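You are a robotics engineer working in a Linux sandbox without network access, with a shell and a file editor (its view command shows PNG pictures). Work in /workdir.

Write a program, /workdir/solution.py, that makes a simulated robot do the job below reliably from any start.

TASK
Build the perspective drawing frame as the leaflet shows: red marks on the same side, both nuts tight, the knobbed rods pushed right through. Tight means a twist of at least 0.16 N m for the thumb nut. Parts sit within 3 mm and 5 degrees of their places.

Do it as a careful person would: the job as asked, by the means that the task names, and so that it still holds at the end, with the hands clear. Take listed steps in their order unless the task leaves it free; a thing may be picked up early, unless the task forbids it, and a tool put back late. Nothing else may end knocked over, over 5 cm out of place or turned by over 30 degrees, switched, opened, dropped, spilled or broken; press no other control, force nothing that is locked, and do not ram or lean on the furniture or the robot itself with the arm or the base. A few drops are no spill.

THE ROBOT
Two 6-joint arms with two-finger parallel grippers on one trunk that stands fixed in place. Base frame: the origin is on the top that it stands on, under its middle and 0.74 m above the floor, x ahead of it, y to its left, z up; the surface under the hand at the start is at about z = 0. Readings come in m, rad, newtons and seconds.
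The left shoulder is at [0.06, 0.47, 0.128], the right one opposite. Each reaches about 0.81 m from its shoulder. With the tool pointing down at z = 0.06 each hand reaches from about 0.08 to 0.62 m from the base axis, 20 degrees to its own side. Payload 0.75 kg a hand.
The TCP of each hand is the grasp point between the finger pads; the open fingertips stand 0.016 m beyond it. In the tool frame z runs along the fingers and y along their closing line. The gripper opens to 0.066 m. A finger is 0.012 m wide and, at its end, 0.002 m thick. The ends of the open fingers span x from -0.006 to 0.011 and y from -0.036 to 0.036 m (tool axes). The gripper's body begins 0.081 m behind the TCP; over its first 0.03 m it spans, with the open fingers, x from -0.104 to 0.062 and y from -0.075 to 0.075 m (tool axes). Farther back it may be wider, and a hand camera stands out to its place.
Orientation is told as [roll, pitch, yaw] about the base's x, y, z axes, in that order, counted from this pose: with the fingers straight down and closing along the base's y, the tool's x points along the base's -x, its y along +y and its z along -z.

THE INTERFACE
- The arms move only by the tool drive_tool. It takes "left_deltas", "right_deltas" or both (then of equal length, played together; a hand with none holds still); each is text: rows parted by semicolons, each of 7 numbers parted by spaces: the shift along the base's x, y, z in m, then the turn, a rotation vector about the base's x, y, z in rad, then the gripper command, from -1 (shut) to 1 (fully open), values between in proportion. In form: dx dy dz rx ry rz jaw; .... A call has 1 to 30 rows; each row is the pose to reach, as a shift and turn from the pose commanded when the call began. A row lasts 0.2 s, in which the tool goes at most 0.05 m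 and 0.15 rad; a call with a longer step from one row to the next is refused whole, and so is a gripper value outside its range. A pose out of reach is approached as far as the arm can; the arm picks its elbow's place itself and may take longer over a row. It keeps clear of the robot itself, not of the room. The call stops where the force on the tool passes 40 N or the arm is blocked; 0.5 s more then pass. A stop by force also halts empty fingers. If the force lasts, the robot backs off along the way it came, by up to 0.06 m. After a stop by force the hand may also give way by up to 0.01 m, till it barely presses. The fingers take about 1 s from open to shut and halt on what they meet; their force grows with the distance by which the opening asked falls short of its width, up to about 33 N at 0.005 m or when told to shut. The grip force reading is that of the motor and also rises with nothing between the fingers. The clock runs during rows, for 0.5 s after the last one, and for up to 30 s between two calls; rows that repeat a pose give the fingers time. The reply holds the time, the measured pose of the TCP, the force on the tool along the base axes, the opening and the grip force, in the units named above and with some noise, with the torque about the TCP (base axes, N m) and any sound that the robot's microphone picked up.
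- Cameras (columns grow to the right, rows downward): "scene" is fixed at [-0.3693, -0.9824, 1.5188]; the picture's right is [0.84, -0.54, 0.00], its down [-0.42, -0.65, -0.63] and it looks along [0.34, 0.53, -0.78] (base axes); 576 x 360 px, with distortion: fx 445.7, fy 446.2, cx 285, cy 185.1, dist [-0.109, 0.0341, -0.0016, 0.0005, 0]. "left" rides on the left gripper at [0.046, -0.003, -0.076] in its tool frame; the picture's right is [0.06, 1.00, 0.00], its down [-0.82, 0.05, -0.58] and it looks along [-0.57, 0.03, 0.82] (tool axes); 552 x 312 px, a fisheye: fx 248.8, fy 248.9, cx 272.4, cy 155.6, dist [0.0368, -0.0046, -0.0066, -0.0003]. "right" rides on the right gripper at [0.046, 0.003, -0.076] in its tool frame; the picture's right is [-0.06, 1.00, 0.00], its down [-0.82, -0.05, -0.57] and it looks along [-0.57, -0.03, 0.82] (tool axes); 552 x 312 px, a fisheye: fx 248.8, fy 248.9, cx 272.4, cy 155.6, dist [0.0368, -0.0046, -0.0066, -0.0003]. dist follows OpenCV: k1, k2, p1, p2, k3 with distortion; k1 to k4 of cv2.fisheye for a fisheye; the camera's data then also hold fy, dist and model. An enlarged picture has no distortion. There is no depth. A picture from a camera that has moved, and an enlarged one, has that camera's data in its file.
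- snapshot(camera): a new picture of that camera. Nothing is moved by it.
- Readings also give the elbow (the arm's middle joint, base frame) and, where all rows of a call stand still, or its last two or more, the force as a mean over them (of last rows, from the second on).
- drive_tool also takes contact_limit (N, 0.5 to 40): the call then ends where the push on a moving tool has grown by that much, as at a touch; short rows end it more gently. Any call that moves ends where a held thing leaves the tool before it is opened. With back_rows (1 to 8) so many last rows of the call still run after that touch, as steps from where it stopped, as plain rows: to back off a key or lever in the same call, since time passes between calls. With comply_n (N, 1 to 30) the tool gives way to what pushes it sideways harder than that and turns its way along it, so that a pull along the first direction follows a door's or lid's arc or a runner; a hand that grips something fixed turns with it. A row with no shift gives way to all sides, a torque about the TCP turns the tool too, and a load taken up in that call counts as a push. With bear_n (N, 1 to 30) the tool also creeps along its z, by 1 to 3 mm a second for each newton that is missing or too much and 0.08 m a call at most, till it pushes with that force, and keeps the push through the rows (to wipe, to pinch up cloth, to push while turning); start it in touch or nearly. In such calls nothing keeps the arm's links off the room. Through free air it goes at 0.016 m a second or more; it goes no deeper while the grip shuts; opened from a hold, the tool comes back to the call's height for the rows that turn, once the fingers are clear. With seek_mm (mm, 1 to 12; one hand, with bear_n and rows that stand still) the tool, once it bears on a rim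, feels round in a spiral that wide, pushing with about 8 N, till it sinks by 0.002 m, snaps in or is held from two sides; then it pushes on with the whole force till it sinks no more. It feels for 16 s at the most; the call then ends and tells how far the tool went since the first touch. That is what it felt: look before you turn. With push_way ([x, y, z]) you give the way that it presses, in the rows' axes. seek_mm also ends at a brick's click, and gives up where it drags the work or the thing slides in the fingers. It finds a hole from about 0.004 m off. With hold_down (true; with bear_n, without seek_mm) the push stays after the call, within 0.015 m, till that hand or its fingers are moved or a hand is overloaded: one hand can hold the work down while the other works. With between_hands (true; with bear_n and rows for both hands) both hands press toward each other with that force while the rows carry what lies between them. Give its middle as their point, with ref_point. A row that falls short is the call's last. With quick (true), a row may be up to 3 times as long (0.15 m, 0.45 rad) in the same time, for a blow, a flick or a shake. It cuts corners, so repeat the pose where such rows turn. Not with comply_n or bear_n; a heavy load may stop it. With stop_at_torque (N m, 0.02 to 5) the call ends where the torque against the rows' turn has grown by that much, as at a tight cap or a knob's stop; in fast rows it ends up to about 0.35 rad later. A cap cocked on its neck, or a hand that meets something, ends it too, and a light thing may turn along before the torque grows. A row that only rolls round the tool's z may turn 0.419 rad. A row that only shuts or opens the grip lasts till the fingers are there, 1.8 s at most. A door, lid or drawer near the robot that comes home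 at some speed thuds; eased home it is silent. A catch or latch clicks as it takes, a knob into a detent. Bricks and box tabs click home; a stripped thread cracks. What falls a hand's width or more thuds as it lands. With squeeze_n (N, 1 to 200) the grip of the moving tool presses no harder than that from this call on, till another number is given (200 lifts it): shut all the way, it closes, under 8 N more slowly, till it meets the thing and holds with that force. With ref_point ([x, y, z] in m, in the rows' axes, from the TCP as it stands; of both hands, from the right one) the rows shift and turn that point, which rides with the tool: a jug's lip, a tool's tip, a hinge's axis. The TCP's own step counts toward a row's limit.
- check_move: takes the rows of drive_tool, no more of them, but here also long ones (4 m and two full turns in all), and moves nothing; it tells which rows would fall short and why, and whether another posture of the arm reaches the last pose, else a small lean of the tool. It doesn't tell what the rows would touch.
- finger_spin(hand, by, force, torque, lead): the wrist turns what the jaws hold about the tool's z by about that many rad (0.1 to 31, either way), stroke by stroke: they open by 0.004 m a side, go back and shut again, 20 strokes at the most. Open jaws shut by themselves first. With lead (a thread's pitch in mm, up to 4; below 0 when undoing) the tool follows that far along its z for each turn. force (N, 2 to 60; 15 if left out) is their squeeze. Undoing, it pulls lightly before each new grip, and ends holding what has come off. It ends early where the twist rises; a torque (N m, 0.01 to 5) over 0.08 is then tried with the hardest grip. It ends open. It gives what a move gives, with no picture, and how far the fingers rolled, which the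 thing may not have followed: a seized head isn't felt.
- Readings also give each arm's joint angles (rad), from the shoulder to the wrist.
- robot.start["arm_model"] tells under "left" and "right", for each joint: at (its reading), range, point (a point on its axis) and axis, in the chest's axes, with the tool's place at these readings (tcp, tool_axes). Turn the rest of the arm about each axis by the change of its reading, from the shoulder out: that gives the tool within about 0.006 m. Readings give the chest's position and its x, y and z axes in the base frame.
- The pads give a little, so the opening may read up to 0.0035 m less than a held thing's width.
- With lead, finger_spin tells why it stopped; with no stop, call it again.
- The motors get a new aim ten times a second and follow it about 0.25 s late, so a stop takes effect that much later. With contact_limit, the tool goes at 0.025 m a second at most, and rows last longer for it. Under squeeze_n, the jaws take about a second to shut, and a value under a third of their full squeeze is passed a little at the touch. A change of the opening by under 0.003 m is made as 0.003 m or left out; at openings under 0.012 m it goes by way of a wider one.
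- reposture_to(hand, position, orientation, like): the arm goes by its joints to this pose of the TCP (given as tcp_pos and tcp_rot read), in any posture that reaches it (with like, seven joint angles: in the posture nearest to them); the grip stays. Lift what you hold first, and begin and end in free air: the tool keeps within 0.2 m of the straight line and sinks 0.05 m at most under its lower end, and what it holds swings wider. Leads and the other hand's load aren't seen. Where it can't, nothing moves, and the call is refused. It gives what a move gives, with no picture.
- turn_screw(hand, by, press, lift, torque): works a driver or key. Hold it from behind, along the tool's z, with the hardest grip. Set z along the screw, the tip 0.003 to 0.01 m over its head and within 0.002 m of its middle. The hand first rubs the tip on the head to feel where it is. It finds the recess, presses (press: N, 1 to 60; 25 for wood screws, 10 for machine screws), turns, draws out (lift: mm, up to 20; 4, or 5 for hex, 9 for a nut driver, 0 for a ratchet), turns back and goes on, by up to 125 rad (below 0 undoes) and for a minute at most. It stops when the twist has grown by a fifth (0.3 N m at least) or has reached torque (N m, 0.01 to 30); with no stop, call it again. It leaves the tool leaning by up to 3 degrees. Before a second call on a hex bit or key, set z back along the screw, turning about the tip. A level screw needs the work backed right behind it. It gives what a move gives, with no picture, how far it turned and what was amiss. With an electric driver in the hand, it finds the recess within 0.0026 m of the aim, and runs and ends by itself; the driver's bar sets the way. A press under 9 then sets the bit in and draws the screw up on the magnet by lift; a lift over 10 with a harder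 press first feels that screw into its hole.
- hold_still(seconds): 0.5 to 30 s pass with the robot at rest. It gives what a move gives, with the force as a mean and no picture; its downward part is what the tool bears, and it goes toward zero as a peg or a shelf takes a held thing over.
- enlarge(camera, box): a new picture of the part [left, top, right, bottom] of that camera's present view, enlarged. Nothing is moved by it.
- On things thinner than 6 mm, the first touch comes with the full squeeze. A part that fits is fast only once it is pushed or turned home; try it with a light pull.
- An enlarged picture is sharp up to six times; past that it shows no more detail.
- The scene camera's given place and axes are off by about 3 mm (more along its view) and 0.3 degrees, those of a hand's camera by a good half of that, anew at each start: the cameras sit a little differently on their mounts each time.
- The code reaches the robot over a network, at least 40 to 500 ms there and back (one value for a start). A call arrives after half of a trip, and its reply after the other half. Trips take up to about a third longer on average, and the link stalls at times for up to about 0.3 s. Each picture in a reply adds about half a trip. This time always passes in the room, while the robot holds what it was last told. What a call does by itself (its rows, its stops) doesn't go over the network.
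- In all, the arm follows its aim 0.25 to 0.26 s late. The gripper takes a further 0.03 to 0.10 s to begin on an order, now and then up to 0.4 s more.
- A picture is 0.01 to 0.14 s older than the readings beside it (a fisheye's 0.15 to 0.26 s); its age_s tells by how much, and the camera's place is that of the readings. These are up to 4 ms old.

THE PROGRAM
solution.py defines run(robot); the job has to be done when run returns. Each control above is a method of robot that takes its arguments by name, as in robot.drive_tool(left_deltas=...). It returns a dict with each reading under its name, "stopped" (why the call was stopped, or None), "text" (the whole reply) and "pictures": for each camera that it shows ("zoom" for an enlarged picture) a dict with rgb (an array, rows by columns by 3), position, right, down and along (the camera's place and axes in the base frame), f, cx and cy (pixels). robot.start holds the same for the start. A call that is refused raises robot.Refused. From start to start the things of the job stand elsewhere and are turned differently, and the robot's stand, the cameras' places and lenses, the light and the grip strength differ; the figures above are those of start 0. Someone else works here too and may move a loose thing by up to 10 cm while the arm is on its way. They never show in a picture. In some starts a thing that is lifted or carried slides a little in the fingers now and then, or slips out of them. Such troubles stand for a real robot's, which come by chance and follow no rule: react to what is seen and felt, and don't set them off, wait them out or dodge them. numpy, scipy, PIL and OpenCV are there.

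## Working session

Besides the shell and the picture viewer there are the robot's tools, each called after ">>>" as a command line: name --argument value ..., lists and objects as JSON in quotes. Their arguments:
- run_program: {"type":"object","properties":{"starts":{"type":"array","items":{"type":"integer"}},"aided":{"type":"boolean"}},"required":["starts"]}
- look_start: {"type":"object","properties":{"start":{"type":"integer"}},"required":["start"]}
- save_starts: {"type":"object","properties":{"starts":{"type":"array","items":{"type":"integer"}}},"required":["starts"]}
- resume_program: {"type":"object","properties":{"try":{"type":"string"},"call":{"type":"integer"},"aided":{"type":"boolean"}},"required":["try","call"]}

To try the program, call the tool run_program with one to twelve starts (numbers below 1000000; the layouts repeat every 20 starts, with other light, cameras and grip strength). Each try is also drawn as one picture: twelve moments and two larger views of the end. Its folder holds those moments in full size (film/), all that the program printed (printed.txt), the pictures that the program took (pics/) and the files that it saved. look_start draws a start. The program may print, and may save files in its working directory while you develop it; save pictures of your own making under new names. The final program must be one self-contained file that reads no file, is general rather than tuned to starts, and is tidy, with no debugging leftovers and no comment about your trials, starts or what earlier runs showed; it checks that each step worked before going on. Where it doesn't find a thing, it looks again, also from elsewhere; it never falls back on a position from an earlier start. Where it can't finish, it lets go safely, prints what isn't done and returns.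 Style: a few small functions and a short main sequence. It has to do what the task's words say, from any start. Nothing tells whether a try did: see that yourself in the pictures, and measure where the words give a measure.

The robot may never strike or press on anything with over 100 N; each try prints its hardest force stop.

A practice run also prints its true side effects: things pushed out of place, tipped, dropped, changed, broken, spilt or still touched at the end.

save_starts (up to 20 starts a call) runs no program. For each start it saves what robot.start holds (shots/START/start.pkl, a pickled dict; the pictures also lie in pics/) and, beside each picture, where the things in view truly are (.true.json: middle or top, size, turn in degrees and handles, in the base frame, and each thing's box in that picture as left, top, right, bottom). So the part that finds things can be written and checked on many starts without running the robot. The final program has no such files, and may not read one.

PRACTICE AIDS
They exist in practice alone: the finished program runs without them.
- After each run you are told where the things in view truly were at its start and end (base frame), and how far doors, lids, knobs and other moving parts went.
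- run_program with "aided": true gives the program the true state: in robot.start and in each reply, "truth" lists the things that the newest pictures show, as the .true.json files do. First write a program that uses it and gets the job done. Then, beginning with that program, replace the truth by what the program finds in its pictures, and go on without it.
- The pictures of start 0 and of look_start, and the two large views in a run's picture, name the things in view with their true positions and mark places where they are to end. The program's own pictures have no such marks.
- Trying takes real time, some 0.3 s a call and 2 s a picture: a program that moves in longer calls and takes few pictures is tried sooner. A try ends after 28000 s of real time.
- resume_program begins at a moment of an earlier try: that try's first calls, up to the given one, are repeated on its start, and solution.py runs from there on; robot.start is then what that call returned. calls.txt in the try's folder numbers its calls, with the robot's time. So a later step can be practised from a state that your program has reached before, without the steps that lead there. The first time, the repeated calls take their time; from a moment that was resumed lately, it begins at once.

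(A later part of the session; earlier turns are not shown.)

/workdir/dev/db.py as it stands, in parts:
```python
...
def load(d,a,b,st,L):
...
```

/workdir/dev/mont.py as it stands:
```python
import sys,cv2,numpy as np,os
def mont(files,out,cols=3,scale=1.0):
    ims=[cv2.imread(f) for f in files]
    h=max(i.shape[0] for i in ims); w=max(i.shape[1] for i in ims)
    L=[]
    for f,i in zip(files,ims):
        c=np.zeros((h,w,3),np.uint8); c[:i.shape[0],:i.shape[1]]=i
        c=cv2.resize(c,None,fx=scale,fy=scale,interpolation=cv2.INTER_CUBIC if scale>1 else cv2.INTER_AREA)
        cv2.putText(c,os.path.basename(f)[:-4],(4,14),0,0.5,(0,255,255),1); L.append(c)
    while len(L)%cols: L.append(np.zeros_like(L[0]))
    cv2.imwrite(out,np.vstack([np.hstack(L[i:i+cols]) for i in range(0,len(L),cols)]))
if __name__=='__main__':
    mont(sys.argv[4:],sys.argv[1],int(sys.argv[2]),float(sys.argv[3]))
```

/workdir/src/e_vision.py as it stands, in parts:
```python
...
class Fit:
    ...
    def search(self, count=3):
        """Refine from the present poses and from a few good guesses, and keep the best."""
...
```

>>> run_program --starts '[410,417]' --aided true

```text
start 410: the program ran to its end; ended at 3852 s after 2165 calls; force stops 0; side effects: none; picture: runs/046_start410/film.png
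truly, at the start (base frame, m): weighted base board middle [0.252, 0.072, 0.019], turned 21.0 degrees; drilled upright middle [0.288, 0.39, 0.09], turned -120.0 degrees; drilled upright middle [0.255, 0.334, 0.09], turned -120.0 degrees; plain grid rod middle [0.231, 0.425, 0.085], turned -123.0 degrees; plain grid rod middle [0.204, 0.39, 0.085], turned -120.0 degrees; plain grid rod middle [0.182, 0.351, 0.085], turned -120.0 degrees; sight post middle [0.383, 0.476, 0.031], turned -2.0 degrees; peep sight middle [0.16, 0.308, 0.043], turned -120.0 degrees; knobbed grid rod middle [0.384, -0.234, 0.02], turned 165.0 degrees; knobbed grid rod middle [0.432, -0.247, 0.02], turned 165.0 degrees; head rail middle [0.163, -0.239, 0.008], turned 49.0 degrees; thumb nut middle [0.451, 0.078, 0.009], turned 93.0 degrees; thumb nut middle [0.504, -0.227, 0.009], turned -98.0 degrees; drilled stand middle [0.223, 0.347, 0.015], turned -120.0 degrees; notched rest middle [0.409, -0.238, 0.012], turned -105.0 degrees; leaflet middle [0.615, 0.1, 0.133], turned -91.0 degrees
truly, at the end (base frame, m): weighted base board middle [0.238, 0.033, 0.019], turned -89.0 degrees; drilled upright middle [0.305, -0.057, 0.097], turned -90.0 degrees; drilled upright middle [0.301, 0.125, 0.097], turned -91.0 degrees; plain grid rod middle [0.314, -0.006, 0.092], turned 91.0 degrees; plain grid rod middle [0.313, 0.033, 0.092], turned 61.0 degrees; plain grid rod middle [0.312, 0.073, 0.092], turned -89.0 degrees; sight post middle [0.162, 0.032, 0.042], turned -89.0 degrees; peep sight middle [0.162, 0.032, 0.085], turned 91.0 degrees; knobbed grid rod middle [0.303, 0.029, 0.116], turned -179.0 degrees; knobbed grid rod middle [0.303, 0.029, 0.076], turned -179.0 degrees; head rail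 middle [0.306, 0.033, 0.165], turned -89.0 degrees; thumb nut middle [0.301, 0.125, 0.181], turned -63.0 degrees; thumb nut middle [0.305, -0.057, 0.181], turned 97.0 degrees; drilled stand middle [0.222, 0.348, 0.015], turned -121.0 degrees; notched rest middle [0.408, -0.237, 0.012], turned -105.0 degrees
A thumb nut is tightened with about 0.18 N m.
A thumb nut is tightened with about 0.16 N m.
The frame is built, and its parts are seen to be in their places.

start 417: the program ran to its end; ended at 1115 s after 471 calls; force stops 0; side effects: none; picture: runs/046_start417/film.png
truly, at the start (base frame, m): weighted base board middle [0.357, -0.127, 0.019], turned -82.0 degrees; drilled upright middle [0.416, 0.247, 0.09], turned -88.0 degrees; drilled upright middle [0.419, 0.182, 0.09], turned -88.0 degrees; plain grid rod middle [0.344, 0.247, 0.085], turned -88.0 degrees; plain grid rod middle [0.346, 0.202, 0.085], turned -88.0 degrees; plain grid rod middle [0.347, 0.157, 0.085], turned -88.0 degrees; sight post middle [0.238, 0.137, 0.031], turned 110.0 degrees; peep sight middle [0.351, 0.109, 0.043], turned -88.0 degrees; knobbed grid rod middle [0.302, -0.395, 0.02], turned 167.0 degrees; knobbed grid rod middle [0.351, -0.406, 0.02], turned 167.0 degrees; head rail middle [0.12, -0.185, 0.008], turned 135.0 degrees; thumb nut middle [0.579, -0.402, 0.009], turned 21.0 degrees; thumb nut middle [0.506, -0.466, 0.009], turned 51.0 degrees; drilled stand middle [0.384, 0.175, 0.015], turned -88.0 degrees; leaflet middle [0.615, -0.082, 0.133], turned -83.0 degrees; notched rest middle [0.327, -0.398, 0.012], turned -102.0 degrees
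truly, at the end (base frame, m): weighted base board middle [0.196, -0.002, 0.019], turned -81.0 degrees; drilled upright middle [0.274, -0.082, 0.097], turned -81.0 degrees; drilled upright middle [0.246, 0.098, 0.097], turned -81.0 degrees; plain grid rod middle [0.276, -0.028, 0.092], turned -33.0 degrees; plain grid rod middle [0.266, 0.049, 0.092], turned 8.0 degrees; plain grid rod middle [0.272, 0.013, 0.092], turned -77.0 degrees; sight post middle [0.23, 0.173, 0.031], turned 0.0 degrees; peep sight middle [0.351, 0.109, 0.043], turned -88.0 degrees; knobbed grid rod middle [0.302, -0.395, 0.02], turned 167.0 degrees; knobbed grid rod middle [0.351, -0.406, 0.02], turned 167.0 degrees; head rail middle [0.213, -0.403, 0.008], turned -90.0 degrees; thumb nut middle [0.579, -0.402, 0.009], turned 21.0 degrees; thumb nut middle [0.506, -0.466, 0.009], turned 51.0 degrees; notched rest middle [0.327, -0.398, 0.012], turned -102.0 degrees; drilled stand middle [0.383, 0.176, 0.015], turned -88.0 degrees
The frame is not finished: the fingers missed the rail. Not built in: peep sight, knobbed rod, knobbed rod, rail, nut, nut, post.
```

```bash
cd /workdir; grep -v "^\[[0-9]* [0-9]*s\]    " runs/046_start417/trace.txt | awk '/===== rail/{p=1} p' | cut -c1-190 | head -70
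```

```text
[244 678s] install ===== rail
[244 678s] fetch rail (210.2 -400.8 8.0) yaw -90.0 z (0.0 0.0 1.0) by right tilt -12 w 34 cost 2.9 cpu 158
[259 706s] TROUBLE in fetch the fingers missed the rail
[259 706s] TROUBLE in install the fingers missed the rail
[259 706s] recover keep=True
[287 766s] install ===== rail
[287 766s] fetch rail (209.3 -399.6 8.0) yaw -90.1 z (-0.0 -0.0 1.0) by right tilt -12 w 34 cost 3.3 cpu 167
[301 788s] TROUBLE in fetch the fingers missed the rail
[301 788s] TROUBLE in install the fingers missed the rail
[301 788s] recover keep=False
[329 846s] install ===== rail
[329 846s] fetch rail (209.2 -399.6 8.0) yaw -90.1 z (-0.0 -0.0 1.0) by right tilt -12 w 34 cost 3.4 cpu 175
[344 868s] TROUBLE in fetch the fingers missed the rail
[344 868s] TROUBLE in install the fingers missed the rail
[344 868s] recover keep=True
[372 928s] install ===== rail
[372 928s] fetch rail (209.7 -399.1 8.0) yaw -90.1 z (-0.0 -0.0 1.0) by right tilt -12 w 34 cost 3.2 cpu 184
[386 950s] TROUBLE in fetch the fingers missed the rail
[386 950s] TROUBLE in install the fingers missed the rail
[386 950s] recover keep=False
[414 1008s] install ===== rail
[414 1008s] fetch rail (209.4 -399.1 8.0) yaw -90.1 z (-0.0 -0.0 1.0) by right tilt -12 w 34 cost 3.3 cpu 191
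[428 1030s] TROUBLE in fetch the fingers missed the rail
[428 1030s] TROUBLE in install the fingers missed the rail
[428 1030s] recover keep=True
[456 1089s] install ===== rail
[456 1089s] fetch rail (209.6 -399.3 8.0) yaw -90.1 z (-0.0 -0.0 1.0) by right tilt -12 w 34 cost 3.2 cpu 200
[470 1111s] TROUBLE in fetch the fingers missed the rail
[470 1111s] TROUBLE in install the fingers missed the rail
[471 1115s] cpu 200.331577783
```

```bash
cd /workdir; grep -v "^\[[0-9]* [0-9]*s\]    " runs/046_start410/trace.txt | grep "tighten\|=====\|TROUBLE" | awk '/===== nut/{p=1} p' | cut -c1-150 | head -70; cat dev/mk.sh; ls dev | tr '\n' ' '
```

```text
[245 649s] install ===== nut
[341 887s] tighten -> 0.18 height 0.7 
[344 892s] install ===== nut
[443 1130s] tighten -> 0.14 height 0.7 
[467 1166s] tighten -> 0.12 height 0.7 
[489 1198s] tighten -> 0.09 height 0.7 
[512 1233s] tighten -> 0.13 height 0.6 
[539 1274s] tighten -> 0.11 height 0.6 
[561 1306s] tighten -> 0.13 height 0.5 
[584 1340s] tighten -> 0.14 height 0.4 
[607 1374s] tighten -> 0.11 height 0.4 
[618 1392s] TROUBLE in install a nut does not get tight
[646 1453s] install ===== nut
[667 1492s] tighten -> 0.11 height 1.0 
[691 1529s] tighten -> 0.12 height 1.0 
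[713 1562s] tighten -> 0.10 height 0.9 
[752 1616s] tighten -> 0.12 height 0.8 
[780 1662s] tighten -> 0.13 height 0.4 
[805 1702s] tighten -> 0.13 height 0.3 
[841 1752s] tighten -> 0.12 height 0.3 
[869 1796s] tighten -> 0.06 height 0.2 
[907 1850s] tighten -> 0.09 height 0.2 
[945 1904s] tighten -> 0.07 height 0.2 
[984 1959s] tighten -> 0.10 height 0.1 
[1024 2016s] tighten -> 0.11 height 0.1 
[1056 2065s] tighten -> 0.13 height 0.0 
[1078 2102s] tighten -> 0.09 height 0.0 
[1089 2120s] TROUBLE in push_home the nut cannot be pushed home
[1089 2120s] TROUBLE in install the nut cannot be pushed home
[1117 2180s] install ===== nut
[1179 2283s] tighten -> 0.11 height 0.5 
[1201 2319s] tighten -> 0.10 height 0.4 
[1223 2351s] tighten -> 0.11 height 0.4 
[1245 2383s] tighten -> 0.14 height 0.4 
[1268 2416s] tighten -> 0.14 height 0.4 
[1289 2448s] tighten -> 0.13 height 0.4 
[1310 2480s] tighten -> 0.13 height 0.4 
[1332 2512s] tighten -> 0.13 height 0.4 
[1353 2543s] tighten -> 0.09 height 0.4 
[1375 2575s] tighten -> 0.09 height 0.4 
[1397 2607s] tighten -> 0.11 height 0.3 
[1420 2640s] tighten -> 0.10 height 0.3 
[1443 2675s] tighten -> 0.13 height 0.3 
[1454 2693s] TROUBLE in push_home the nut cannot be pushed home
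[1454 2693s] TROUBLE in install the nut cannot be pushed home
[1482 2752s] install ===== nut
[1503 2792s] tighten -> 0.09 height 0.8 
[1525 2825s] tighten -> 0.14 height 0.8 
[1547 2857s] tighten -> 0.12 height 0.8 
[1569 2889s] tighten -> 0.11 height 0.8 
[1592 2924s] tighten -> 0.11 height 0.8 
[1614 2956s] tighten -> 0.13 height 0.7 
[1636 2988s] tighten -> 0.13 height 0.7 
[1658 3020s] tighten -> 0.11 height 0.7 
[1680 3054s] tighten -> 0.14 height 0.7 
[1701 3085s] tighten -> 0.13 height 0.6 
[1722 3116s] tighten -> 0.08 height 0.6 
[1744 3149s] tighten -> 0.14 height 0.6 
[1765 3180s] tighten -> 0.08 height 0.6 
[1786 3211s] tighten -> 0.10 height 0.5 
[1797 3229s] TROUBLE in push_home the nut cannot be pushed home
[1797 3229s] TROUBLE in install the nut cannot be pushed home
[1825 3288s] install ===== nut
[1853 3336s] tighten -> 0.12 height 0.9 
[1876 3371s] tighten -> 0.11 height 0.9 
[1897 3402s] tighten -> 0.14 height 0.8 
[1919 3435s] tighten -> 0.11 height 0.8 
[1940 3466s] tighten -> 0.16 height 0.8 
[1943 3471s] install ===== knobbed rod
[2046 3622s] install ===== knobbed rod
#!/bin/bash
cd /workdir; cat src/[a-y]_*.py dev/log.py "$@" > solution.py; python3 -m py_compile solution.py
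b1.py b2.py b3.py base.py bo.sh cover.py d1.py db.py db1.py db2.py db3.py db4.py db5.py db6.py db7.py db8.py db9.py dd.sh dg.py di.py dj.py dk.py dl.py dr.py draw.py e.py explore.py fb.py fb2.py fr.py fr2.py fr3.py fr4.py fr5.py inject.py j1.py k1.py k2.py k3.py lay.py lib0.py log.py ly.py ly2.py m1.py m2.py m3.py m4.py mk.sh mock.py mont.py moves.py n1.py nuts.py ov.sh p1.py par.sh pb.py ph.py pl.py pl2.py q0.py q1.py q2.py q3.py rec.py rs.py s1.py sb.py sb2.py sb3.py sheet.py slips.py sum.sh sv.py sy.sh syn.py t1.py t2.py tr.sh trace.py tru.py tru2.py tw.py unused.py util.py v1.py v2.py views.py x1.py x2.py x3.py x4.py x5.py x6.py x7.py 
```

```bash
cd /workdir; awk -F'[][ ]' '$2>=244 && $2<=259' runs/046_start417/trace.txt | cut -c1-190; grep -v "^\[[0-9]* [0-9]*s\]    " runs/046_start417/trace.txt | grep "rail" | head -8 | cut -c1-170; cat dev/ov.sh; cat dev/log.py; cat dev/nuts.py | head -40; cat dev/tw.py | head -30
```

```text
[244 678s] install ===== rail
[244 678s] fetch rail (210.2 -400.8 8.0) yaw -90.0 z (0.0 0.0 1.0) by right tilt -12 w 34 cost 2.9 cpu 158
[245 684s]    l n26 to (200.0 420.0 290.0) miss (-1.9 -1.1 1.6)(-0.3 -0.2 -0.6) F(1.4 -2.0 2.5) op 21.8 sag(-1 -0 1 2 -5 -7) 
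[246 688s]    r n17 to (210.2 -412.3 74.8) miss (0.2 -0.2 0.7)(0.0 0.2 0.3) F(0.0 -0.8 1.1) op 51.7 sag(-0 -0 0 -1 0 7) 
[247 688s]    fit@247 rail 0.98x277 moved (-1.2 0.8 0.6)(-0.0 -0.0 0.2) 
[249 692s]    resume r (-0.6 -0.4 -0.7)(-0.1 0.2 -0.0)  OUT OF REACH
[249 692s]    r n9 to (208.8 -407.3 55.2) miss (-0.8 -3.4 10.7)(0.0 0.2 -0.5) F(0.9 0.1 -1.3) op 51.7 sag(-0 -2 5 1 2 -4) 
[251 695s]    resume r (-0.5 0.2 -0.1)(0.1 0.1 0.1)  OUT OF REACH
[251 695s]    r n8 to (208.8 -407.3 55.2) miss (2.2 -1.0 5.3)(-0.3 -0.4 -0.2) F(-0.6 1.0 -0.7) op 51.7 sag(1 -1 3 -3 -4 -1) 
[253 698s]    resume r (0.3 -0.2 0.1)(-0.2 -0.1 -0.0)  OUT OF REACH
[253 698s]    r n8 to (208.8 -407.3 55.2) miss (0.5 -2.4 8.2)(-0.1 -0.4 -0.4) F(2.1 -0.4 -0.1) op 51.7 sag(0 -1 4 -0 -4 -4) 
[254 698s]    fit@254 rail 0.75x293 moved (-0.1 -0.3 0.3)(0.1 -0.0 0.0) 
[256 700s]    resume r (0.5 0.5 0.1)(0.1 -0.2 0.1)  OUT OF REACH
[256 700s]    r n15 to (208.5 -400.6 21.0) miss (2.2 -8.3 42.5)(0.2 -0.9 -0.3) F(1.1 1.7 0.4) op 51.7 sag(4 -3 7 9 -8 -1) 
[259 706s]    r n8 to (209.7 -421.1 117.5) miss (-4.1 2.0 -6.7)(-0.4 0.4 0.3) F(0.3 0.8 -2.4) op 52.5 sag(1 -1 2 4 -2 3) 
[259 706s] TROUBLE in fetch the fingers missed the rail
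[259 706s] TROUBLE in install the fingers missed the rail
[259 706s] recover keep=True
[30 57s] candidates -> rail [(219, '(117.3 -180.1 0.6)'), (57, '(117.4 -180.2 0.4)')]
[30 57s] finds -> rail (116.5 -181.3 8.0) yaw 135.4 z (0.0 -0.0 1.0)
[38 134s] fetch rail (116.3 -181.1 8.0) yaw 135.4 z (0.0 -0.0 1.0) by right tilt 0 w 34 cost 3.3 cpu 78
[244 678s] install ===== rail
[244 678s] fetch rail (210.2 -400.8 8.0) yaw -90.0 z (0.0 0.0 1.0) by right tilt -12 w 34 cost 2.9 cpu 158
[259 706s] TROUBLE in fetch the fingers missed the rail
[259 706s] TROUBLE in install the fingers missed the rail
[287 766s] install ===== rail
#!/bin/bash
# ov.sh run cols scale calls...  (nearest overlay at or after each call)
d=$(ls -d /workdir/runs/$1* | head -1); c=$2; s=$3; shift 3; F=()
for n in "$@"; do f=$(ls $d/o*.jpg | awk -F/ -v n=$n '{k=substr($NF,2,4)+0; if(k>=n){print; exit}}'); [ -n "$f" ] && F+=($f); done
python3 /workdir/dev/mont.py /workdir/v/a.png $c $s "${F[@]}"

import pickle, time
class Log:
    def __init__(s,robot):
        s.robot=robot; s.log=[]; s.start=s.last=robot.start; s.Refused=robot.Refused; s.add('start',{},robot.start)
    def add(s,name,kw,r):
        d={k:v for k,v in r.items() if k!='pictures'}
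        d['pictures']={c:{k:v for k,v in p.items() if k!='rgb'} for c,p in r.get('pictures',{}).items()}
        s.log.append((name,kw,d))
        if 'left_tcp_pos' in r: s.last=r
    def __getattr__(s,name):
        f=getattr(s.robot,name)
        def g(**kw):
            r=f(**kw); s.add(name,kw,r); return r
        return g
    def save(s): pickle.dump(s.log,open('log.pkl','wb'))
def text(rows): return "; ".join(" ".join(f"{v:.5f}" for v in r) for r in rows)
def tool(p,yaw=0,tilt=0): return pose(rot(Z*yaw)@rot(-Y*tilt)@DOWN,p)
np.set_printoptions(precision=1,suppress=True,linewidth=200)
BOARDS=[[0.271, -0.028], [0.309, 0.025], [0.334, -0.016], [0.384, 0.043], [0.226, 0.078], [0.342, 0.003], [0.361, -0.023], [0.247, 0.069], [0.371, -0.044], [0.308, 0.022], [0.252, 0.072], [0.238, 0.032], [0.331, -0.044], [0.27, 0.011], [0.189, 0.087], [0.205, 0.03], [0.171, 0.011], [0.357, -0.127], [0.287, 0.029], [0.384, -0.003]]
def layout(robot):
    b=[t['centre'][:2] for t in robot.start['truth'] if 'board' in t['name']][0]
    return int(np.argmin(np.linalg.norm(np.array(BOARDS)-b,axis=1)))
import sys,pickle,glob,re,numpy as np
for d in sorted(glob.glob(f'/workdir/runs/{sys.argv[1]}*')):
    L=pickle.load(open(d+'/log.pkl','rb')); T=open(d+'/trace.txt').read().split('\n')
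    def tru(k):
        tr=L[k][2].get('truth') or []; n=[t for t in tr if 'nut' in t['name'] and t['centre'][2]>0.1]; u=[t for t in tr if 'upright' in t['name']]
        s='left' if 'left_deltas' in L[k][1] else 'right'; p=np.array(L[k][2][s+'_tcp_pos'])
        if not n or not u: return '-'
        n=min(n,key=lambda t:np.linalg.norm(t['centre']-p)); u=min(u,key=lambda t:np.linalg.norm(t['centre']-p))
        return '(%.0f %.0f %.0f t%d u%d)'%(*((np.array(n['centre'])-u['centre'])[:2]*1e3),n['centre'][2]*1e3,n['tilt'],u['tilt'])
    for i,l in enumerate(T):
        if 'peck nut' in l:
            k=int(l[1:].split()[0]); F=re.search(r'F\([^)]*\)',T[i-1]).group(0); st=next((x for x in T[i:] if 'stroke' in x),'')
            k2=int(st[1:].split()[0]) if st else k
            print(d[-3:],k,T[i-1].split()[2],'before',T[i-2].split('off')[-1],'peck',l.split('nut')[1],F,tru(k),'| stroke',' '.join(st.split()[3:10]),tru(k2),tru(k2+2))
"""A world set up from the truth, with the kinematic mock."""
from mock import *
import json
def true_world(s):
    m=Mock(s%20); W=World(m); tr=m.start['truth']
    if s>=100:
        import syn; tr=syn.layout(s)
    for t in tr:
        n=next((k for k in ('board','stand','rest','rail','leaflet','nut','post') if k in t['name']),None)
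        if not n: continue
        T=flat(*t['centre'][:2],t['yaw']*DEG)
        if n=='post': T=T@at(0,0,14) if t['tilt']<45 else T@at(-16.5,0,0)@(lying(8,90) if t['foot_top_z'][1]<0.019 else lying(11))
        b=Thing(n,T); W.things.append(b); W.belief.reset(b,ON_TOP)
        for k,P in STOCK.get(n,[]): p=Thing(k,P,b); W.things.append(p); W.belief.reset(p,SLACK[k])
    for a in W.arms: a.glide(overhead(a.side,*PARK),0.02)
    return W
```

```bash
cd /workdir; python3 -c "
import pickle
L=pickle.load(open('runs/046_start417/log.pkl','rb'))
for k in (248,255):
    print(L[k][0]); print(L[k][2]['text'][:900]); print()
"; cat src/g_room.py; grep -c "OUT OF REACH" runs/0[34]*/trace.txt | grep -v ":0"
```

```text
drive_tool
time: 690.9
left_tcp_pos: [0.201, 0.4182, 0.2926]
left_tcp_rot: [-0.002, -0.007, -0.051]
left_force: [1.4, -1.6, 2.2]
left_torque: [-0.05, -0.05, -0.02]
left_opening: 0.0218
left_grasp_force: 0.0
left_joint angles: [0.353, -0.66, 0.0, 1.923, 0.0, 1.873, 0.3]
left_elbow: [-0.0689, 0.517, 0.4022]
right_tcp_pos: [0.2113, -0.4179, 0.0651]
right_tcp_rot: [0.011, 0.153, -1.523]
right_force: [0.2, -1.0, 2.3]
right_torque: [-0.04, 0.03, 0.04]
right_opening: 0.0517
right_grasp_force: 0.1
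right_joint angles: [0.141, -0.55, 0.0, 2.655, 0.18, 1.019, 1.573]
right_elbow: [-0.045, -0.485, 0.4151]
right hand out of reach, approached as far as the arm can: row 6 (row 6: the arm would meet the robot's body; short by 0.004 m and 0.0 rad)
right joints allow a turn about the tool's z of: [0.0, -0.349]
chest position: [-0.0001, 0.0001, 0.1279]
chest axes: [[1.0, 0.0, 0.0], [0.0, 1.0, 0.0], [0.0, 0.0, 1.0]]

drive_tool
time: 699.0
left_tcp_pos: [0.2008, 0.4185, 0.2921]
left_tcp_rot: [-0.002, -0.005, -0.049]
left_force: [1.0, -1.2, 0.3]
left_torque: [-0.02, -0.03, -0.05]
left_opening: 0.0218
left_grasp_force: 0.0
left_joint angles: [0.351, -0.661, 0.0, 1.925, 0.0, 1.873, 0.3]
left_elbow: [-0.069, 0.5172, 0.401]
right_tcp_pos: [0.213, -0.4161, 0.0621]
right_tcp_rot: [0.023, 0.154, -1.517]
right_force: [0.3, 0.5, 0.4]
right_torque: [-0.04, 0.02, -0.02]
right_opening: 0.0517
right_grasp_force: 0.2
right_joint angles: [0.15, -0.545, 0.0, 2.662, 0.182, 0.993, 1.573]
right_elbow: [-0.0431, -0.486, 0.4149]
right hand out of reach, approached as far as the arm can: row 1 (row 1: the arm would meet the robot's body; short by 0.007 m and 0.017 rad)
right joints allow a turn about the tool's z of: [0.0, -0.349]
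chest position: [-0.0001, 0.0001, 0.1279]
chest axes: [[1.0, 0.0, 0.0], [0.0, 1.0, 0.0], [0.0, 0.0, 1.0]



# ---------------------------------------------------------------- keeping clear

ROOMY = 0.022
SWEEP = np.array([0.5, 0.5, 0.45, 0.25, 0.3, 0.15])
WANDER = np.array([0.25, 0.3, 0.35, 0.2, 0.3, 0.4])


def merged(bodies, frame=np.eye(4)):
    """One shape for all the bodies."""
    shape = Shape()
    for body in bodies:
        shape.add(body.shape, frame @ body.world)
    return shape


def sweep(a, b):
    """About how far the hand goes between two sets of joint angles."""
    return norm((b - a) * SWEEP)


def path_length(path):
    return sum(map(sweep, path, path[1:]))


class Room:
    """What an arm has to keep clear of."""

    def __init__(self, side, bodies):
        self.side, self.shape = side, merged(bodies)

    def clearance(self, tool, q):
        """How far the tool and the forearm are from things and from the table, up to ROOMY."""
        T, joints, _ = arm_frames(self.side, q)
        forearm = self.shape.distance(np.linspace(joints[2], joints[3], 8), ROOMY + 0.04) - 0.04
        return self.shape.apart(tool, T, min(forearm, (tool.skin @ T[2, :3]).min() + T[2, 3]))

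    def waypoints(self, start, goal, rng):
        """Joint angles worth passing: above and behind both ends, then ever farther from the straight way."""
        for height, end in itertools.product((0.03, 0.06, 0.1, 0.15), (start, goal)):
            T = arm_frames(self.side, end)[0]
            yield from joint_angles(self.side, np.array([shift(Z * height) @ T, T @ shift(-Z * height)]))
        for count in range(1000):
            on_the_way = start + (goal - start) * rng.uniform(-0.1, 1.1)
            yield on_the_way + rng.normal(size=6) * WANDER * rng.uniform(0.2, 1 + count / 400)

    def route(self, tool, start, goal, ramp):
        """Joint angles to pass. The farther the hand is from both ends, the farther it keeps off things, by ramp."""
        ends = [(q, self.clearance(tool, q) - 0.002) for q in (start, goal)]

        def free(q):
            needs = [least + ramp * max(sweep(q, end) - 0.02, 0) for end, least in ends]
            return self.clearance(tool, q) >= min(ROOMY - 0.002, *needs)

        def open_leg(a, b):
            return all(free(q) for q in rng.permutation(np.linspace(a, b, int(sweep(a, b) / 0.008) + 3)[1:-1]))

        def link(paths, q):
            nearest = sorted((path + [q] for path in paths), key=path_length)
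            worth_trying = nearest[:3] + nearest[3::len(nearest) // 4 + 1]
            return next((path for path in worth_trying if open_leg(*path[-2:])), None)

        rng, trees, found = np.random.default_rng(0), ([[start]], [[goal]]), []
        if open_leg(start, goal):
            return [start, goal]
        for q in self.waypoints(start, goal, rng):
            if within_limits(q, 0.08) and free(q):
                links = [link(paths, q) for paths in trees]
                for paths, path in zip(trees, links):
                    paths += [path] if path else []
                found += [links[0] + links[1][-2::-1]] if all(links) else []
            if len(found) >= 6:
                break
        return min(found, key=lambda path: path_length(path) + 0.05 * len(path), default=None)
runs/039_start368/trace.txt:1
runs/046_start417/trace.txt:25
```

```bash
cd /workdir; cat src/b_kin.py src/i_carry.py
```

```text
# ---------------------------------------------------------------- the arms' geometry

DOWN = np.diag([-1.0, 1.0, -1.0])
SIDE = {"left": -1, "right": 1}
UPPER_ARM, ELBOW_BEND, FOREARM, HAND_LENGTH = 0.30594, 0.19740, 0.300, 0.1997
JOINT_LOW = np.array([-1.2, -1.4, 0.4, -2.6, 0.1, -3.054])
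JOINT_HIGH = np.array([2.2, 1.222, 2.9, 2.6, 2.199, 3.054])
LENS = np.array([0.046, 0.0, -0.076])


def shoulder(side):
    return np.array([0.06, -0.47 * SIDE[side], 0.128])


def arm_frames(side, q):
    """Tool pose, and a point and the axis of each joint, for six joint angles."""
    s = SIDE[side]
    R1 = rot(Z * s * q[0])
    elbow = shoulder(side) + R1 @ rot(Y * (q[1] + ELBOW_BEND)) @ Z * UPPER_ARM
    R3 = R1 @ rot(Y * (q[1] + q[2]))
    wrist = elbow + R3[:, 2] * FOREARM
    R4 = R3 @ rot(Z * s * q[3])
    R6 = R4 @ rot(Y * q[4]) @ rot(Z * s * q[5])
    points = np.array([shoulder(side), shoulder(side), elbow, wrist, wrist, wrist])
    axes = np.array([Z * s, R1[:, 1], R1[:, 1], R3[:, 2] * s, R4[:, 1], R6[:, 2] * s])
    return pose(R6, wrist + R6[:, 2] * HAND_LENGTH), points, axes


def jacobian(side, q):
    T, points, axes = arm_frames(side, q)
    return np.vstack([np.cross(axes, T[:3, 3] - points).T, axes.T])


def joint_angles(side, T):
    """Joint angles (..., 6) for tool poses (..., 4, 4), with the wrist bent down; out of reach, a straight arm."""
    s = SIDE[side]
    w = T[..., :3, 3] - T[..., :3, 2] * HAND_LENGTH - shoulder(side)
    heading, far = np.arctan2(w[..., 1], w[..., 0]), np.linalg.norm(w, axis=-1)
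    lift = np.arccos(np.clip((UPPER_ARM ** 2 + far ** 2 - FOREARM ** 2) / (2 * UPPER_ARM * far), -1, 1))
    fold = np.arccos(np.clip((far ** 2 - UPPER_ARM ** 2 - FOREARM ** 2) / (2 * UPPER_ARM * FOREARM), -1, 1))
    upper = np.arccos(w[..., 2] / far) - lift
    ch, sh, cf, sf = np.cos(heading), np.sin(heading), np.cos(upper + fold), np.sin(upper + fold)
    back = np.stack([ch * cf, sh * cf, -sf, -sh, ch, 0 * ch, ch * sf, sh * sf, cf], -1)
    M = back.reshape(*ch.shape, 3, 3) @ T[..., :3, :3]
    roll, spin = np.arctan2(M[..., 1, 2], M[..., 0, 2]), np.arctan2(M[..., 2, 1], -M[..., 2, 0])
    pitch = np.arccos(np.clip(M[..., 2, 2], -1, 1))
    return np.stack([s * heading, upper - ELBOW_BEND, fold + ELBOW_BEND, s * roll, pitch, s * spin], -1)


def leeway(q):
    """How far each joint is from its limits, and the wrist from standing right over the shoulder."""
    out = UPPER_ARM * np.sin(q[..., 1:2] + ELBOW_BEND) + FOREARM * np.sin(q[..., 1:2] + q[..., 2:3])
    return np.concatenate([np.minimum(q - JOINT_LOW, JOINT_HIGH - q), 5 * (out - 0.06)], -1)


def within_limits(q, margin):
    return leeway(q).min(-1) > margin


def read_pose(reply, side):
    return pose(Rotation.from_euler("xyz", reply[side + "_tcp_rot"]).as_matrix() @ DOWN, reply[side + "_tcp_pos"])


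def read_joints(reply, side):
    """The six joint readings, refined by the reading of the tool's pose."""
    q = np.delete(np.array(reply[side + "_joint angles"], float), 2)
    trust = np.array([4, 4, 4, 0.4, 0.4, 0.4])
    J = jacobian(side, q) * trust[:, None]
    return q + np.linalg.solve(J.T @ J + np.eye(6), J.T @ (trust * gap(arm_frames(side, q)[0], read_pose(reply, side))))


# ---------------------------------------------------------------- choosing how to carry a part

BACK, LIFT, HOVER = 0.055, 0.04, 0.03
GAPE, ELBOW_ROOM = 0.018, 0.03
FINGERTIP = np.array([(-1.1, 0, 16.1), (8.9, 0, 16.1)]) * MM
Carry = collections.namedtuple("Carry", "cost arm hold goal")
Relay = collections.namedtuple("Relay", "cost carry parent pose")


def strain(side, T):
    """A cost for hand poses that grows as joints near their limits."""
    margin = leeway(joint_angles(side, T))
    return np.where(margin.min(-1) > 0.07, (np.maximum(1 - margin / 0.45, 0) ** 2).sum(-1), np.inf)


def station_poses(T, out):
    """Where the hand passes as it comes to grip at T, or lets go there, and as it carries the part along out."""
    drawn = [T + np.pad(out[..., None] * share, [(0, 0)] * (out.ndim - 1) + [(0, 1), (3, 0)]) for share in (0.5, 1)]
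    return [T, T @ shift(-Z * BACK / 2), T @ shift(-Z * BACK)] + drawn


def station_strain(side, T, out):
    return sum(strain(side, P) for P in station_poses(T, out))


def open_hand(hold):
    return hand_shape(round(min(hold.width + GAPE, OPEN) / MM))


def station_cost(room, hold, T, out):
    """A cost that grows as the hand comes closer to things; endless where it would touch them."""
    least = ROOMY
    for P in station_poses(T, out):
        least = min(least, room.clearance(open_hand(hold), joint_angles(room.side, P)))
        if least < 0.002:
            return np.inf
    return 4 * max(1 - least / 0.012, 0) ** 2


def off_the_top(hold, T, below):
    """The hold on a part at T, raised where need be to keep the fingertips off the table and off a shape below."""
    tips = apply(T @ hold.pose, np.vstack([FINGERTIP + Y * side * (hold.width + GAPE) / 2 for side in (-1, 1)]))
    lack = 0.0025 - below.distance(tips, min(tips[:, 2].min(), 0.0025))
    if not 0 < lack < 0.009:
        return hold
    return Hold(inv(T) @ shift(Z * lack) @ T @ hold.pose, hold.width, hold.cost + lack / 0.008, hold.overlap - lack)


def holds_at(part, T, below):
    return [off_the_top(hold, T, below) for hold in part.kind.holds + part.kind.spare_holds]


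def plan_carry(world, part, start, goals, depth=0, arms=None, ways=None, planned=(), lift=LIFT):
    """The best arm, hold and goal for taking the part from start (None: it is held) to one of the goal poses."""
    ways, goals = ways or part.kind.holds + part.kind.spare_holds, np.array(goals)
    if start is not None:
        below = merged(world.obstacles(part))
        ways = [off_the_top(hold, start, below) for hold in ways]
    outs = goals[:, :3, 2] * (depth + HOVER) if depth else np.tile(Z * LIFT, (len(goals), 1))
    grips, best = np.array([hold.pose for hold in ways]), Carry(np.inf, None, None, None)
    for arm in arms or world.arms:
        room = Room(arm.side, [*world.obstacles(part), *planned])
        costs = [hold.cost for hold in ways] + station_strain(arm.side, goals[:, None] @ grips, outs[:, None]) / 2
        if start is not None:
            costs += station_strain(arm.side, start @ grips, Z * lift) / 3

        @functools.cache
        def taking(k):
            return 0 if start is None else station_cost(room, ways[k], start @ grips[k], Z * lift)

        for g, k in zip(*np.unravel_index(np.argsort(costs, None), costs.shape)):
            if costs[g, k] >= best.cost - 0.1:
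                break
            if costs[g, k] + taking(k) < best.cost:
                cost = costs[g, k] + taking(k) + station_cost(room, ways[k], goals[g] @ grips[k], outs[g])
                best = Carry(cost, arm, ways[k], g) if cost < best.cost else best
    return best


def rest_of(part):
    """The way in which the part rests on a flat top."""
    return max(part.kind.rests, key=lambda rest: rest[2, :3] @ part.world[2, :3])


def top_height(board, part, T):
    """The height of the free top, table or the board's slab, on which a part can rest at T; None if there is none."""
    on_board = inv(board.world) @ T
    skin = apply(on_board, part.shape.skin)[:, :2] / MM
    if (np.abs(skin - (0, -30)) < (112, 62)).all() and np.linalg.norm(skin - (0, -75), axis=1).min() > 12:
        return 25 * MM
    return 0 if board.shape.apart(part.shape, on_board, ELBOW_ROOM) >= ELBOW_ROOM else None


def free_spots(world, part, rests, near, keep_off=()):
    """Poses at which the part can rest, spot by spot and ever sparser away from near."""
    board = world.named("board")[0]
    others = merged([body for body in world.obstacles(part) if body is not board] + list(keep_off))
    rests = [shift(-apply(rest, part.shape.skin.mean(0)) * (1, 1, 0)) @ rest for rest in rests]
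    grid, found = np.mgrid[0.07:0.5:0.02, -0.5:0.5:0.025].reshape(2, -1).T, []
    for place in sorted(grid, key=lambda place: norm(place - near[:2])):
        if any(norm(place - other) < 0.004 * len(found) for other in found):
            continue
        spots = []
        for rest, spin in itertools.product(rests, spins(8)):
            T = flat(*place, 0) @ spin @ rest
            height = top_height(board, part, T)
            if height is not None:
                T = shift(Z * height) @ T
                new = not any(np.allclose(T, spot @ twin) for spot in spots for twin in part.kind.twins)
                if new and others.apart(part.shape, T, ELBOW_ROOM) >= ELBOW_ROOM:
                    spots.append(T)
        if spots:
            found.append(place)
            yield spots


def places(world, part):
    """Where the part can be left for a new grip: the stand and one of its free holes, or None and a pose on a top."""
    stand = world.named("stand")[0]
    for name, T in STAND_HOLES:
        if name == part.name and not any(t.parent is stand and norm(gap(t.T, T)[:3]) < 0.01 for t in world.things):
            yield stand, T
    for spots in free_spots(world, part, part.kind.rests, np.array([0.2, 0.0])):
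        yield from ((None, spot) for spot in spots)


@functools.cache
def alike(name):
    """Which holds on a part come to the same, for its symmetry."""
    kind = KINDS[name]
    grips = np.array([hold.pose for hold in kind.holds + kind.spare_holds])
    return np.any([np.abs(twin @ grips[:, None] - grips).max((2, 3)) < 1e-6 for twin in kind.twins], 0)


def grip_costs(rooms, part, T, out=Z * LIFT):
    """By arm and hold, what it costs to take the part from T or to leave it there."""
    ways = holds_at(part, T, rooms[0].shape)
    grips = T @ np.array([hold.pose for hold in ways])
    costs = np.array([station_strain(room.side, grips, out) / 2 for room in rooms])
    for a, k in np.argwhere(costs < np.inf):
        costs[a, k] += ways[k].cost / 2 + station_cost(rooms[a], ways[k], grips[k], out)
    return np.where(alike(part.name), costs[:, None], np.inf).min(-1)


def plan_relay(world, part, goal, depth):
    """How to carry the part to a place from which it can be taken on to its goal, be it by way of further places."""
    rooms = [Room(arm.side, world.obstacles(part)) for arm in world.arms]
    taking, onward = grip_costs(rooms, part, part.world), grip_costs(rooms, part, goal, goal[:3, 2] * (depth + HOVER))
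    onward[:, len(part.kind.holds):] = np.inf
    spots, costs = [], np.zeros((0, *taking.shape))

    def via(other):
        return (costs + other).min((1, 2), initial=np.inf)

    for parent, T in places(world, part):
        spots.append((parent, T, parent.world @ T if parent else T))
        costs = np.concatenate([costs, [grip_costs(rooms, part, spots[-1][2])]])
        if taking.min() == np.inf or np.isfinite(via(taking) + via(onward)).sum() >= 8:
            break
    for _ in range(3):
        totals = via(taking) + via(onward)
        for k in np.argsort(totals)[:min(np.isfinite(totals).sum(), 12)]:
            parent, T, spot = spots[k]
            ways = holds_at(part, spot, rooms[0].shape)
            carry = plan_carry(world, part, part.world, spot @ part.kind.twins, ways=ways)
            if carry.arm:
                return Relay(totals[k], carry, parent, T @ part.kind.twins[carry.goal])
        onward = (costs + via(onward)[:, None, None]).min(0, initial=np.inf)
    return Relay(np.inf, None, None, None)
```

```bash
cd /workdir; cat src/d_parts.py; python3 -c "
import pickle,glob,re
for f in sorted(glob.glob('runs/0[234]*/log.pkl')):
    L=pickle.load(open(f,'rb'))
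    hits=[(k,r) for k,(n,kw,r) in enumerate(L) if 'would meet' in r.get('text','')]
    if hits:
        k,r=hits[0]; s='left' if 'left hand out' in r['text'] else 'right'
        print(f[5:17],len(hits),k,s,r[s+'_tcp_pos'],r[s+'_joint angles'],re.search(r'would meet[^)]*',r['text']).group(0))
"
```

```text
# ---------------------------------------------------------------- the parts (millimetres)

def board_shape():
    shape = Shape().box((-120, -100, 8), (120, 100, 25), lambda m: m[1] == 100 and m[2] > 20 or (m[2], m[1]) == (25, 0))
    shape.box((-120, 40, 25), (120, 100, 37), lambda m: m[2] == 25 and m[1] != 40)
    for s in (-1, 1):
        shape.line((120 * s, -100, 25), (120 * s, 40, 25), Z, X * s).slot(91 * s, 65, 37, 14, 18)
    for x in (-40, 0, 40):
        shape.ring((x, 75, 37), Z, 4.2, hole=True)
    return shape.slot(0, -75, 25, 14.4, 10.4)


def stand_shape():
    return Shape().box((-100, -60, 0), (100, 60, 30), lambda m: m[2] == 0).slot(60, 35, 30, 14.4, 10.4)


def rest_shape():
    shape = Shape().box((-85, -45, 0), (85, 45, 5), lambda m: m[2] < 5)
    for s in (-1, 1):
        shape.box((75 * s - 5, -45, 5), (75 * s + 5, 45, 23.5), lambda m: m[2] == 5)
    return shape


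def upright_shape():
    shape = Shape().box((-11, -13, 0), (11, 13, 120)).box((-6.6, -8.6, -24), (6.6, 8.6, 0), lambda m: m[2] == 0)
    for s, z in itertools.product((-1, 1), (40, 80)):
        shape.ring((11 * s, 0, z), X * s, 6)
    return shape.tube((0, 0, 120), (0, 0, 143), 3).ring((0, 0, 144.5), Z, 2.6)


def pointed_shape(length):
    shape = Shape().tube((0, 0, 5), (0, 0, length), 2.5).tube((0, 0, 0), (0, 0, 5), 1.1, 2.5)
    return shape.ring((0, 0, 0), -Z, 1.1, walls=True).ring((0, 0, 5), -Z, 2.5, walls=True)


def rod_shape():
    return pointed_shape(153).tube((0, 0, 153), (0, 0, 158), 2.5, 1.1).ring((0, 0, 158), Z, 1.1, walls=True)


def rail_shape():
    shape = Shape().box((-108, -17, 0), (108, 17, 16))
    for x, y, r in ((-91, -4, 3.3), (91, -4, 3.3), (-40, 6, 2.8), (0, 6, 2.8), (40, 6, 2.8)):
        shape.ring((x, y, 16), Z, r, hole=True)
    return shape.outline([(-30, -17, 16), (30, -17, 16), (30, -9, 16), (-30, -9, 16)], Z)


def nut_shape():
    shape = Shape().tube((0, 0, 6.8), (0, 0, 17), 11.7).tube((0, 0, 0), (0, 0, 6.8), 6.8)
    for z, face, radius in ((0, -Z, 6.8), (17, Z, 11.45)):
        shape.ring((0, 0, z), face, radius, walls=True).ring((0, 0, z), face, 3.12, hole=True)
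    return shape.ring((0, 0, 6.8), -Z, 11.7, walls=True)


def knobbed_shape():
    shape = pointed_shape(212).tube((0, 0, 212), (0, 0, 230), 7.5)
    return shape.ring((0, 0, 212), -Z, 7.5, walls=True).ring((0, 0, 230), Z, 7.5, walls=True)


def post_shape():
    shape = Shape().box((-11, -8, 0), (11, 8, 47)).box((-6.9, -4.9, -14), (6.9, 4.9, 0), lambda m: m[2] == 0)
    return shape.slot(0, 0, 47, 12.6, 5.8)


def peep_shape():
    shape = Shape().box((-6, -2.5, 0), (6, 2.5, 16), lambda m: m[2] == 16)
    shape.box((-9.8, -2.5, 16), (9.8, 2.5, 24.5), lambda m: m[2] == 24.5 or (m[0], m[2]) == (0, 16))
    shape.solid(np.vstack([circle((0, y, 40), Y, 18, 16) for y in (-2.5, 2.5)]))
    for s in (-1, 1):
        shape.ring((0, 2.5 * s, 40), Y * s, 18, walls=True).ring((0, 2.5 * s, 40), Y * s, 4.8)
    return shape


def leaflet_shape():
    corners = [(x, y, z) for x in (-210, 210) for y, z in ((-96, 0), (46, 265), (96, 0))]
    return Shape().solid(corners).outline([corners[k] for k in (0, 1, 4, 3)], unit((0, -265, 142)), hole=-1)


def robot_shape():
    shape = Shape().tube((0, 0, 0), (0, 0, 80), 53).tube((0, 0, 80), (0, 0, 135), 36).tube((0, 0, 135), (0, 0, 600), 22)
    for side in SIDE:
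        foot = shoulder(side) / MM * (1, 1, 0)
        shape.tube(foot, foot + Z * 25, 108, 80).tube(foot, foot + Z * 160, 75)
    return shape


@functools.cache
def hand_shape(opening_mm):
    """The gripper's body, camera and fingers, with the fingertips' outlines as the camera sees them."""
    shape = Shape().block((-34, -75, -114), (36, 75, -81)).block((-104, -28, -155), (0, 28, -90))
    shape.block((-116, -28, -155), (0, 28, -115)).block((25, -24, -105), (64, 24, -62))
    shape.block((-42, -42, -225), (42, 42, -110))
    rings = ((16.1, -1.1, 8.9, -0.1, 1.5), (-25, -16, 16.8, 4, 20.3), (-81, -30, 26, 9, 42))
    for s in (-1, 1):
        tip, mid, root = ([(x, s * (opening_mm / 2 + y), z) for x in (x0, x1) for y in (y0, y1)]
                          for z, x0, x1, y0, y1 in rings)
        shape.solid(tip + mid).solid(mid + root)
        shape.line(tip[2], tip[0], -Z, dark=Y * s).line(tip[0], mid[0], -Z, dark=Y * s)
        shape.line(tip[3], mid[3], -Z, dark=-X)
    return shape


# A hold is the hand's pose in a part's axes. A kind of thing has twins (turns under which it looks the same), poses in
# which it rests on a flat top, holds for building it in, and spare holds for laying it down another way.
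Hold = collections.namedtuple("Hold", "pose width cost overlap")
Kind = collections.namedtuple("Kind", "shape twins rests holds spare_holds",
                              defaults=[[np.eye(4)], [np.eye(4)], [], []])


def at(x, y, z):
    return shift(np.array([x, y, z]) * MM)


def spins(count):
    return np.array([turn(Z * k * 2 * math.pi / count) for k in range(count)])


def lying(height, spin=0):
    return at(0, 0, height) @ turn(Y * 90 * DEG) @ turn(Z * spin * DEG)


def holds(places, widths, tilts, pad=np.eye(4)):
    """Ways to grip a part from above with a point of the pads.

    Places and tilts come with their costs. The widths go evenly round the part; a tilt brings the camera nearer to
    its foot.
    """
    return [Hold(at(*place) @ spin @ turn(-Y * tilt * DEG) @ pose(DOWN) @ inv(pad), width * MM, cost + tilt_cost,
                 16 * MM - pad[2, 3])
            for place, cost in places.items() for spin, width in zip(spins(len(widths)), widths) if width
            for tilt, tilt_cost in tilts.items()]


TILTS = {0: 0, 8: 0.1, 16: 0.5, 24: 1.5, 32: 3, -8: 1}
ACROSS = {-45: 7.5, -60: 7.5, -75: 7, -90: 7}
ANYHOW = {60: 8, 90: 7, 120: 8, -60: 8, -90: 7, -120: 8}
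PINCH, KNOB, SHAFT, SHORT = at(3.9, 0, 13.6), at(3.5, 0, 10), at(3, 0, 8), at(2, 0, 7)
KINDS = {
    "board": Kind(board_shape()),
    "leaflet": Kind(leaflet_shape()),
    "stand": Kind(stand_shape()),
    "rest": Kind(rest_shape()),
    "upright": Kind(
        upright_shape(), spins(2), [lying(11), lying(13, 90)],
        holds({(0, 0, 97): 0, (0, 0, 70): 0.5}, [26, 22] * 2, TILTS) + holds({(0, 0, 100): 0}, [26, 22] * 2, ACROSS),
        holds({(0, 0, 25): 2, (0, 0, 60): 1, (0, 0, 100): 2}, [26, 22] * 2, ANYHOW, SHORT)),
    "rod": Kind(
        rod_shape(), spins(16), [lying(2.5)],
        holds({(0, 0, 135): 0, (0, 0, 110): 0.5}, [5] * 16, TILTS)
        + holds({(0, 0, 140): 0, (0, 0, 120): 0.5}, [5] * 2, ACROSS, PINCH),
        holds({(0, 0, z): 1 + abs(z - 79) / 25 for z in (29, 54, 79, 104, 129)}, [5] * 2, ANYHOW, PINCH)),
    "rail": Kind(
        rail_shape(), spins(1), [np.eye(4)],
        holds({(x, 0, 21): abs(x) / 20 for x in range(-60, 61, 20)}, [34, 0] * 2,
              {0: 0, 12: 0.5, -12: 0.5, 24: 1.5, -24: 1.5})),
    "nut": Kind(
        nut_shape(), spins(16), [np.eye(4), lying(11.7)],
        holds({(0, 0, 22): 0}, [24] * 16, {0: 0}),
        holds({(0, 0, 22): 0}, [24] * 16, {15: 1, 30: 2})
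        + holds({(0, 0, 12): 7}, [24] * 16, dict.fromkeys((45, -45, 90, -90, 135, -135), 0), at(3.9, 0, 10))),
    "knobbed rod": Kind(
        knobbed_shape(), spins(4), [lying(5)],
        holds({(0, 0, 222.5): 0}, [15] * 4, {-38: 0.5, -45: 0, -53: 0.3, -60: 1}, KNOB)
        + holds({(0, 0, 150): 0, (0, 0, 180): 0}, [5] * 4, {-70: 0, -80: 0.5, -90: 1}, SHAFT),
        holds({(0, 0, 90): 2, (0, 0, 150): 1, (0, 0, 195): 2}, [5] * 4, ANYHOW, PINCH)),
    "post": Kind(
        post_shape(), spins(2), [at(0, 0, 14), lying(11), lying(8, 90)],
        holds({(0, 0, 33): 0}, [16, 22] * 2, TILTS | ACROSS | {45: 5, 60: 6}, SHORT),
        holds({(0, 0, 22): 1}, [16, 22] * 2, ANYHOW | {135: 9, -135: 9}, SHORT)),
    "peep sight": Kind(
        peep_shape(), spins(2), [lying(2.5, 90)],
        holds({(0, 0, 50): 0}, [5, 0] * 2, TILTS | {0: 1.5, 8: 1}) + holds({(0, 0, 46): 4}, [0, 36] * 2, TILTS)
        + holds({(0, 0, 43): 7}, [5, 0] * 2, dict.fromkeys((45, -45, 70, -70), 0), at(3.9, 0, 9))
        + holds({(0, 0, 40): 0}, [0, 36] * 2, {45: 8, 60: 7.5} | ACROSS, PINCH),
        holds({(0, 0, 40): 1}, [0, 36] * 2, ANYHOW, PINCH)),
}

# Further poses in which a part may come to rest after a fall, and the parts' colours as tones() gives them.
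LANDINGS = {
    "upright": [at(0, 0, 24)],
    "rod": [at(0, 0, 6)],
    "peep sight": [at(0, 0, 14), at(0, 0, 5.7) @ turn(Y * 72 * DEG), at(0, 0, 5) @ turn(Y * 52 * DEG)],
    "nut": [at(0, 0, 17) @ pose(DOWN), at(0, 0, 5.6) @ turn(Y * 55 * DEG)],
}
BEECH, BRASS, STEEL, BLACK = (4.85, 0.57, 0.47), (4.8, 0.5, 0.7), (5.1, 0.05, 0.03), (3.85, 0.05, 0.03)
COLOURS = {"upright": BEECH, "rail": BEECH, "post": BEECH, "rod": BRASS, "knobbed rod": BRASS, "nut": STEEL,
           "peep sight": BLACK}

# Where the stand and the rest hold their parts, in their own axes.
STOCK = {
    "stand": [("upright", at(x, 35, 30)) for x in (-70, -5)] + [("rod", at(x, -35, 6)) for x in (-75, -30, 15)]
    + [("peep sight", at(65, -35, 14))],
    "rest": [("knobbed rod", at(-112, y, 0) @ lying(20.5)) for y in (-25, 25)],
}
STAND_HOLES = STOCK["stand"] + [("post", at(60, 35, 30))]
028_start245 4 443 right [0.177, -0.2724, 0.0695] [0.127, 0.045, 0.0, 2.733, 1.237, 1.283, 0.375] would meet the robot's body; short by 0.009 m and 0.017 rad
039_start368 1 388 right [0.1784, -0.3381, 0.0398] [0.614, -0.45, 0.0, 2.702, 0.276, 0.822, 1.84] would meet the robot's body; short by 0.003 m and 0.0 rad
046_start417 25 248 right [0.2113, -0.4179, 0.0651] [0.141, -0.55, 0.0, 2.655, 0.18, 1.019, 1.573] would meet the robot's body; short by 0.004 m and 0.0 rad
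```

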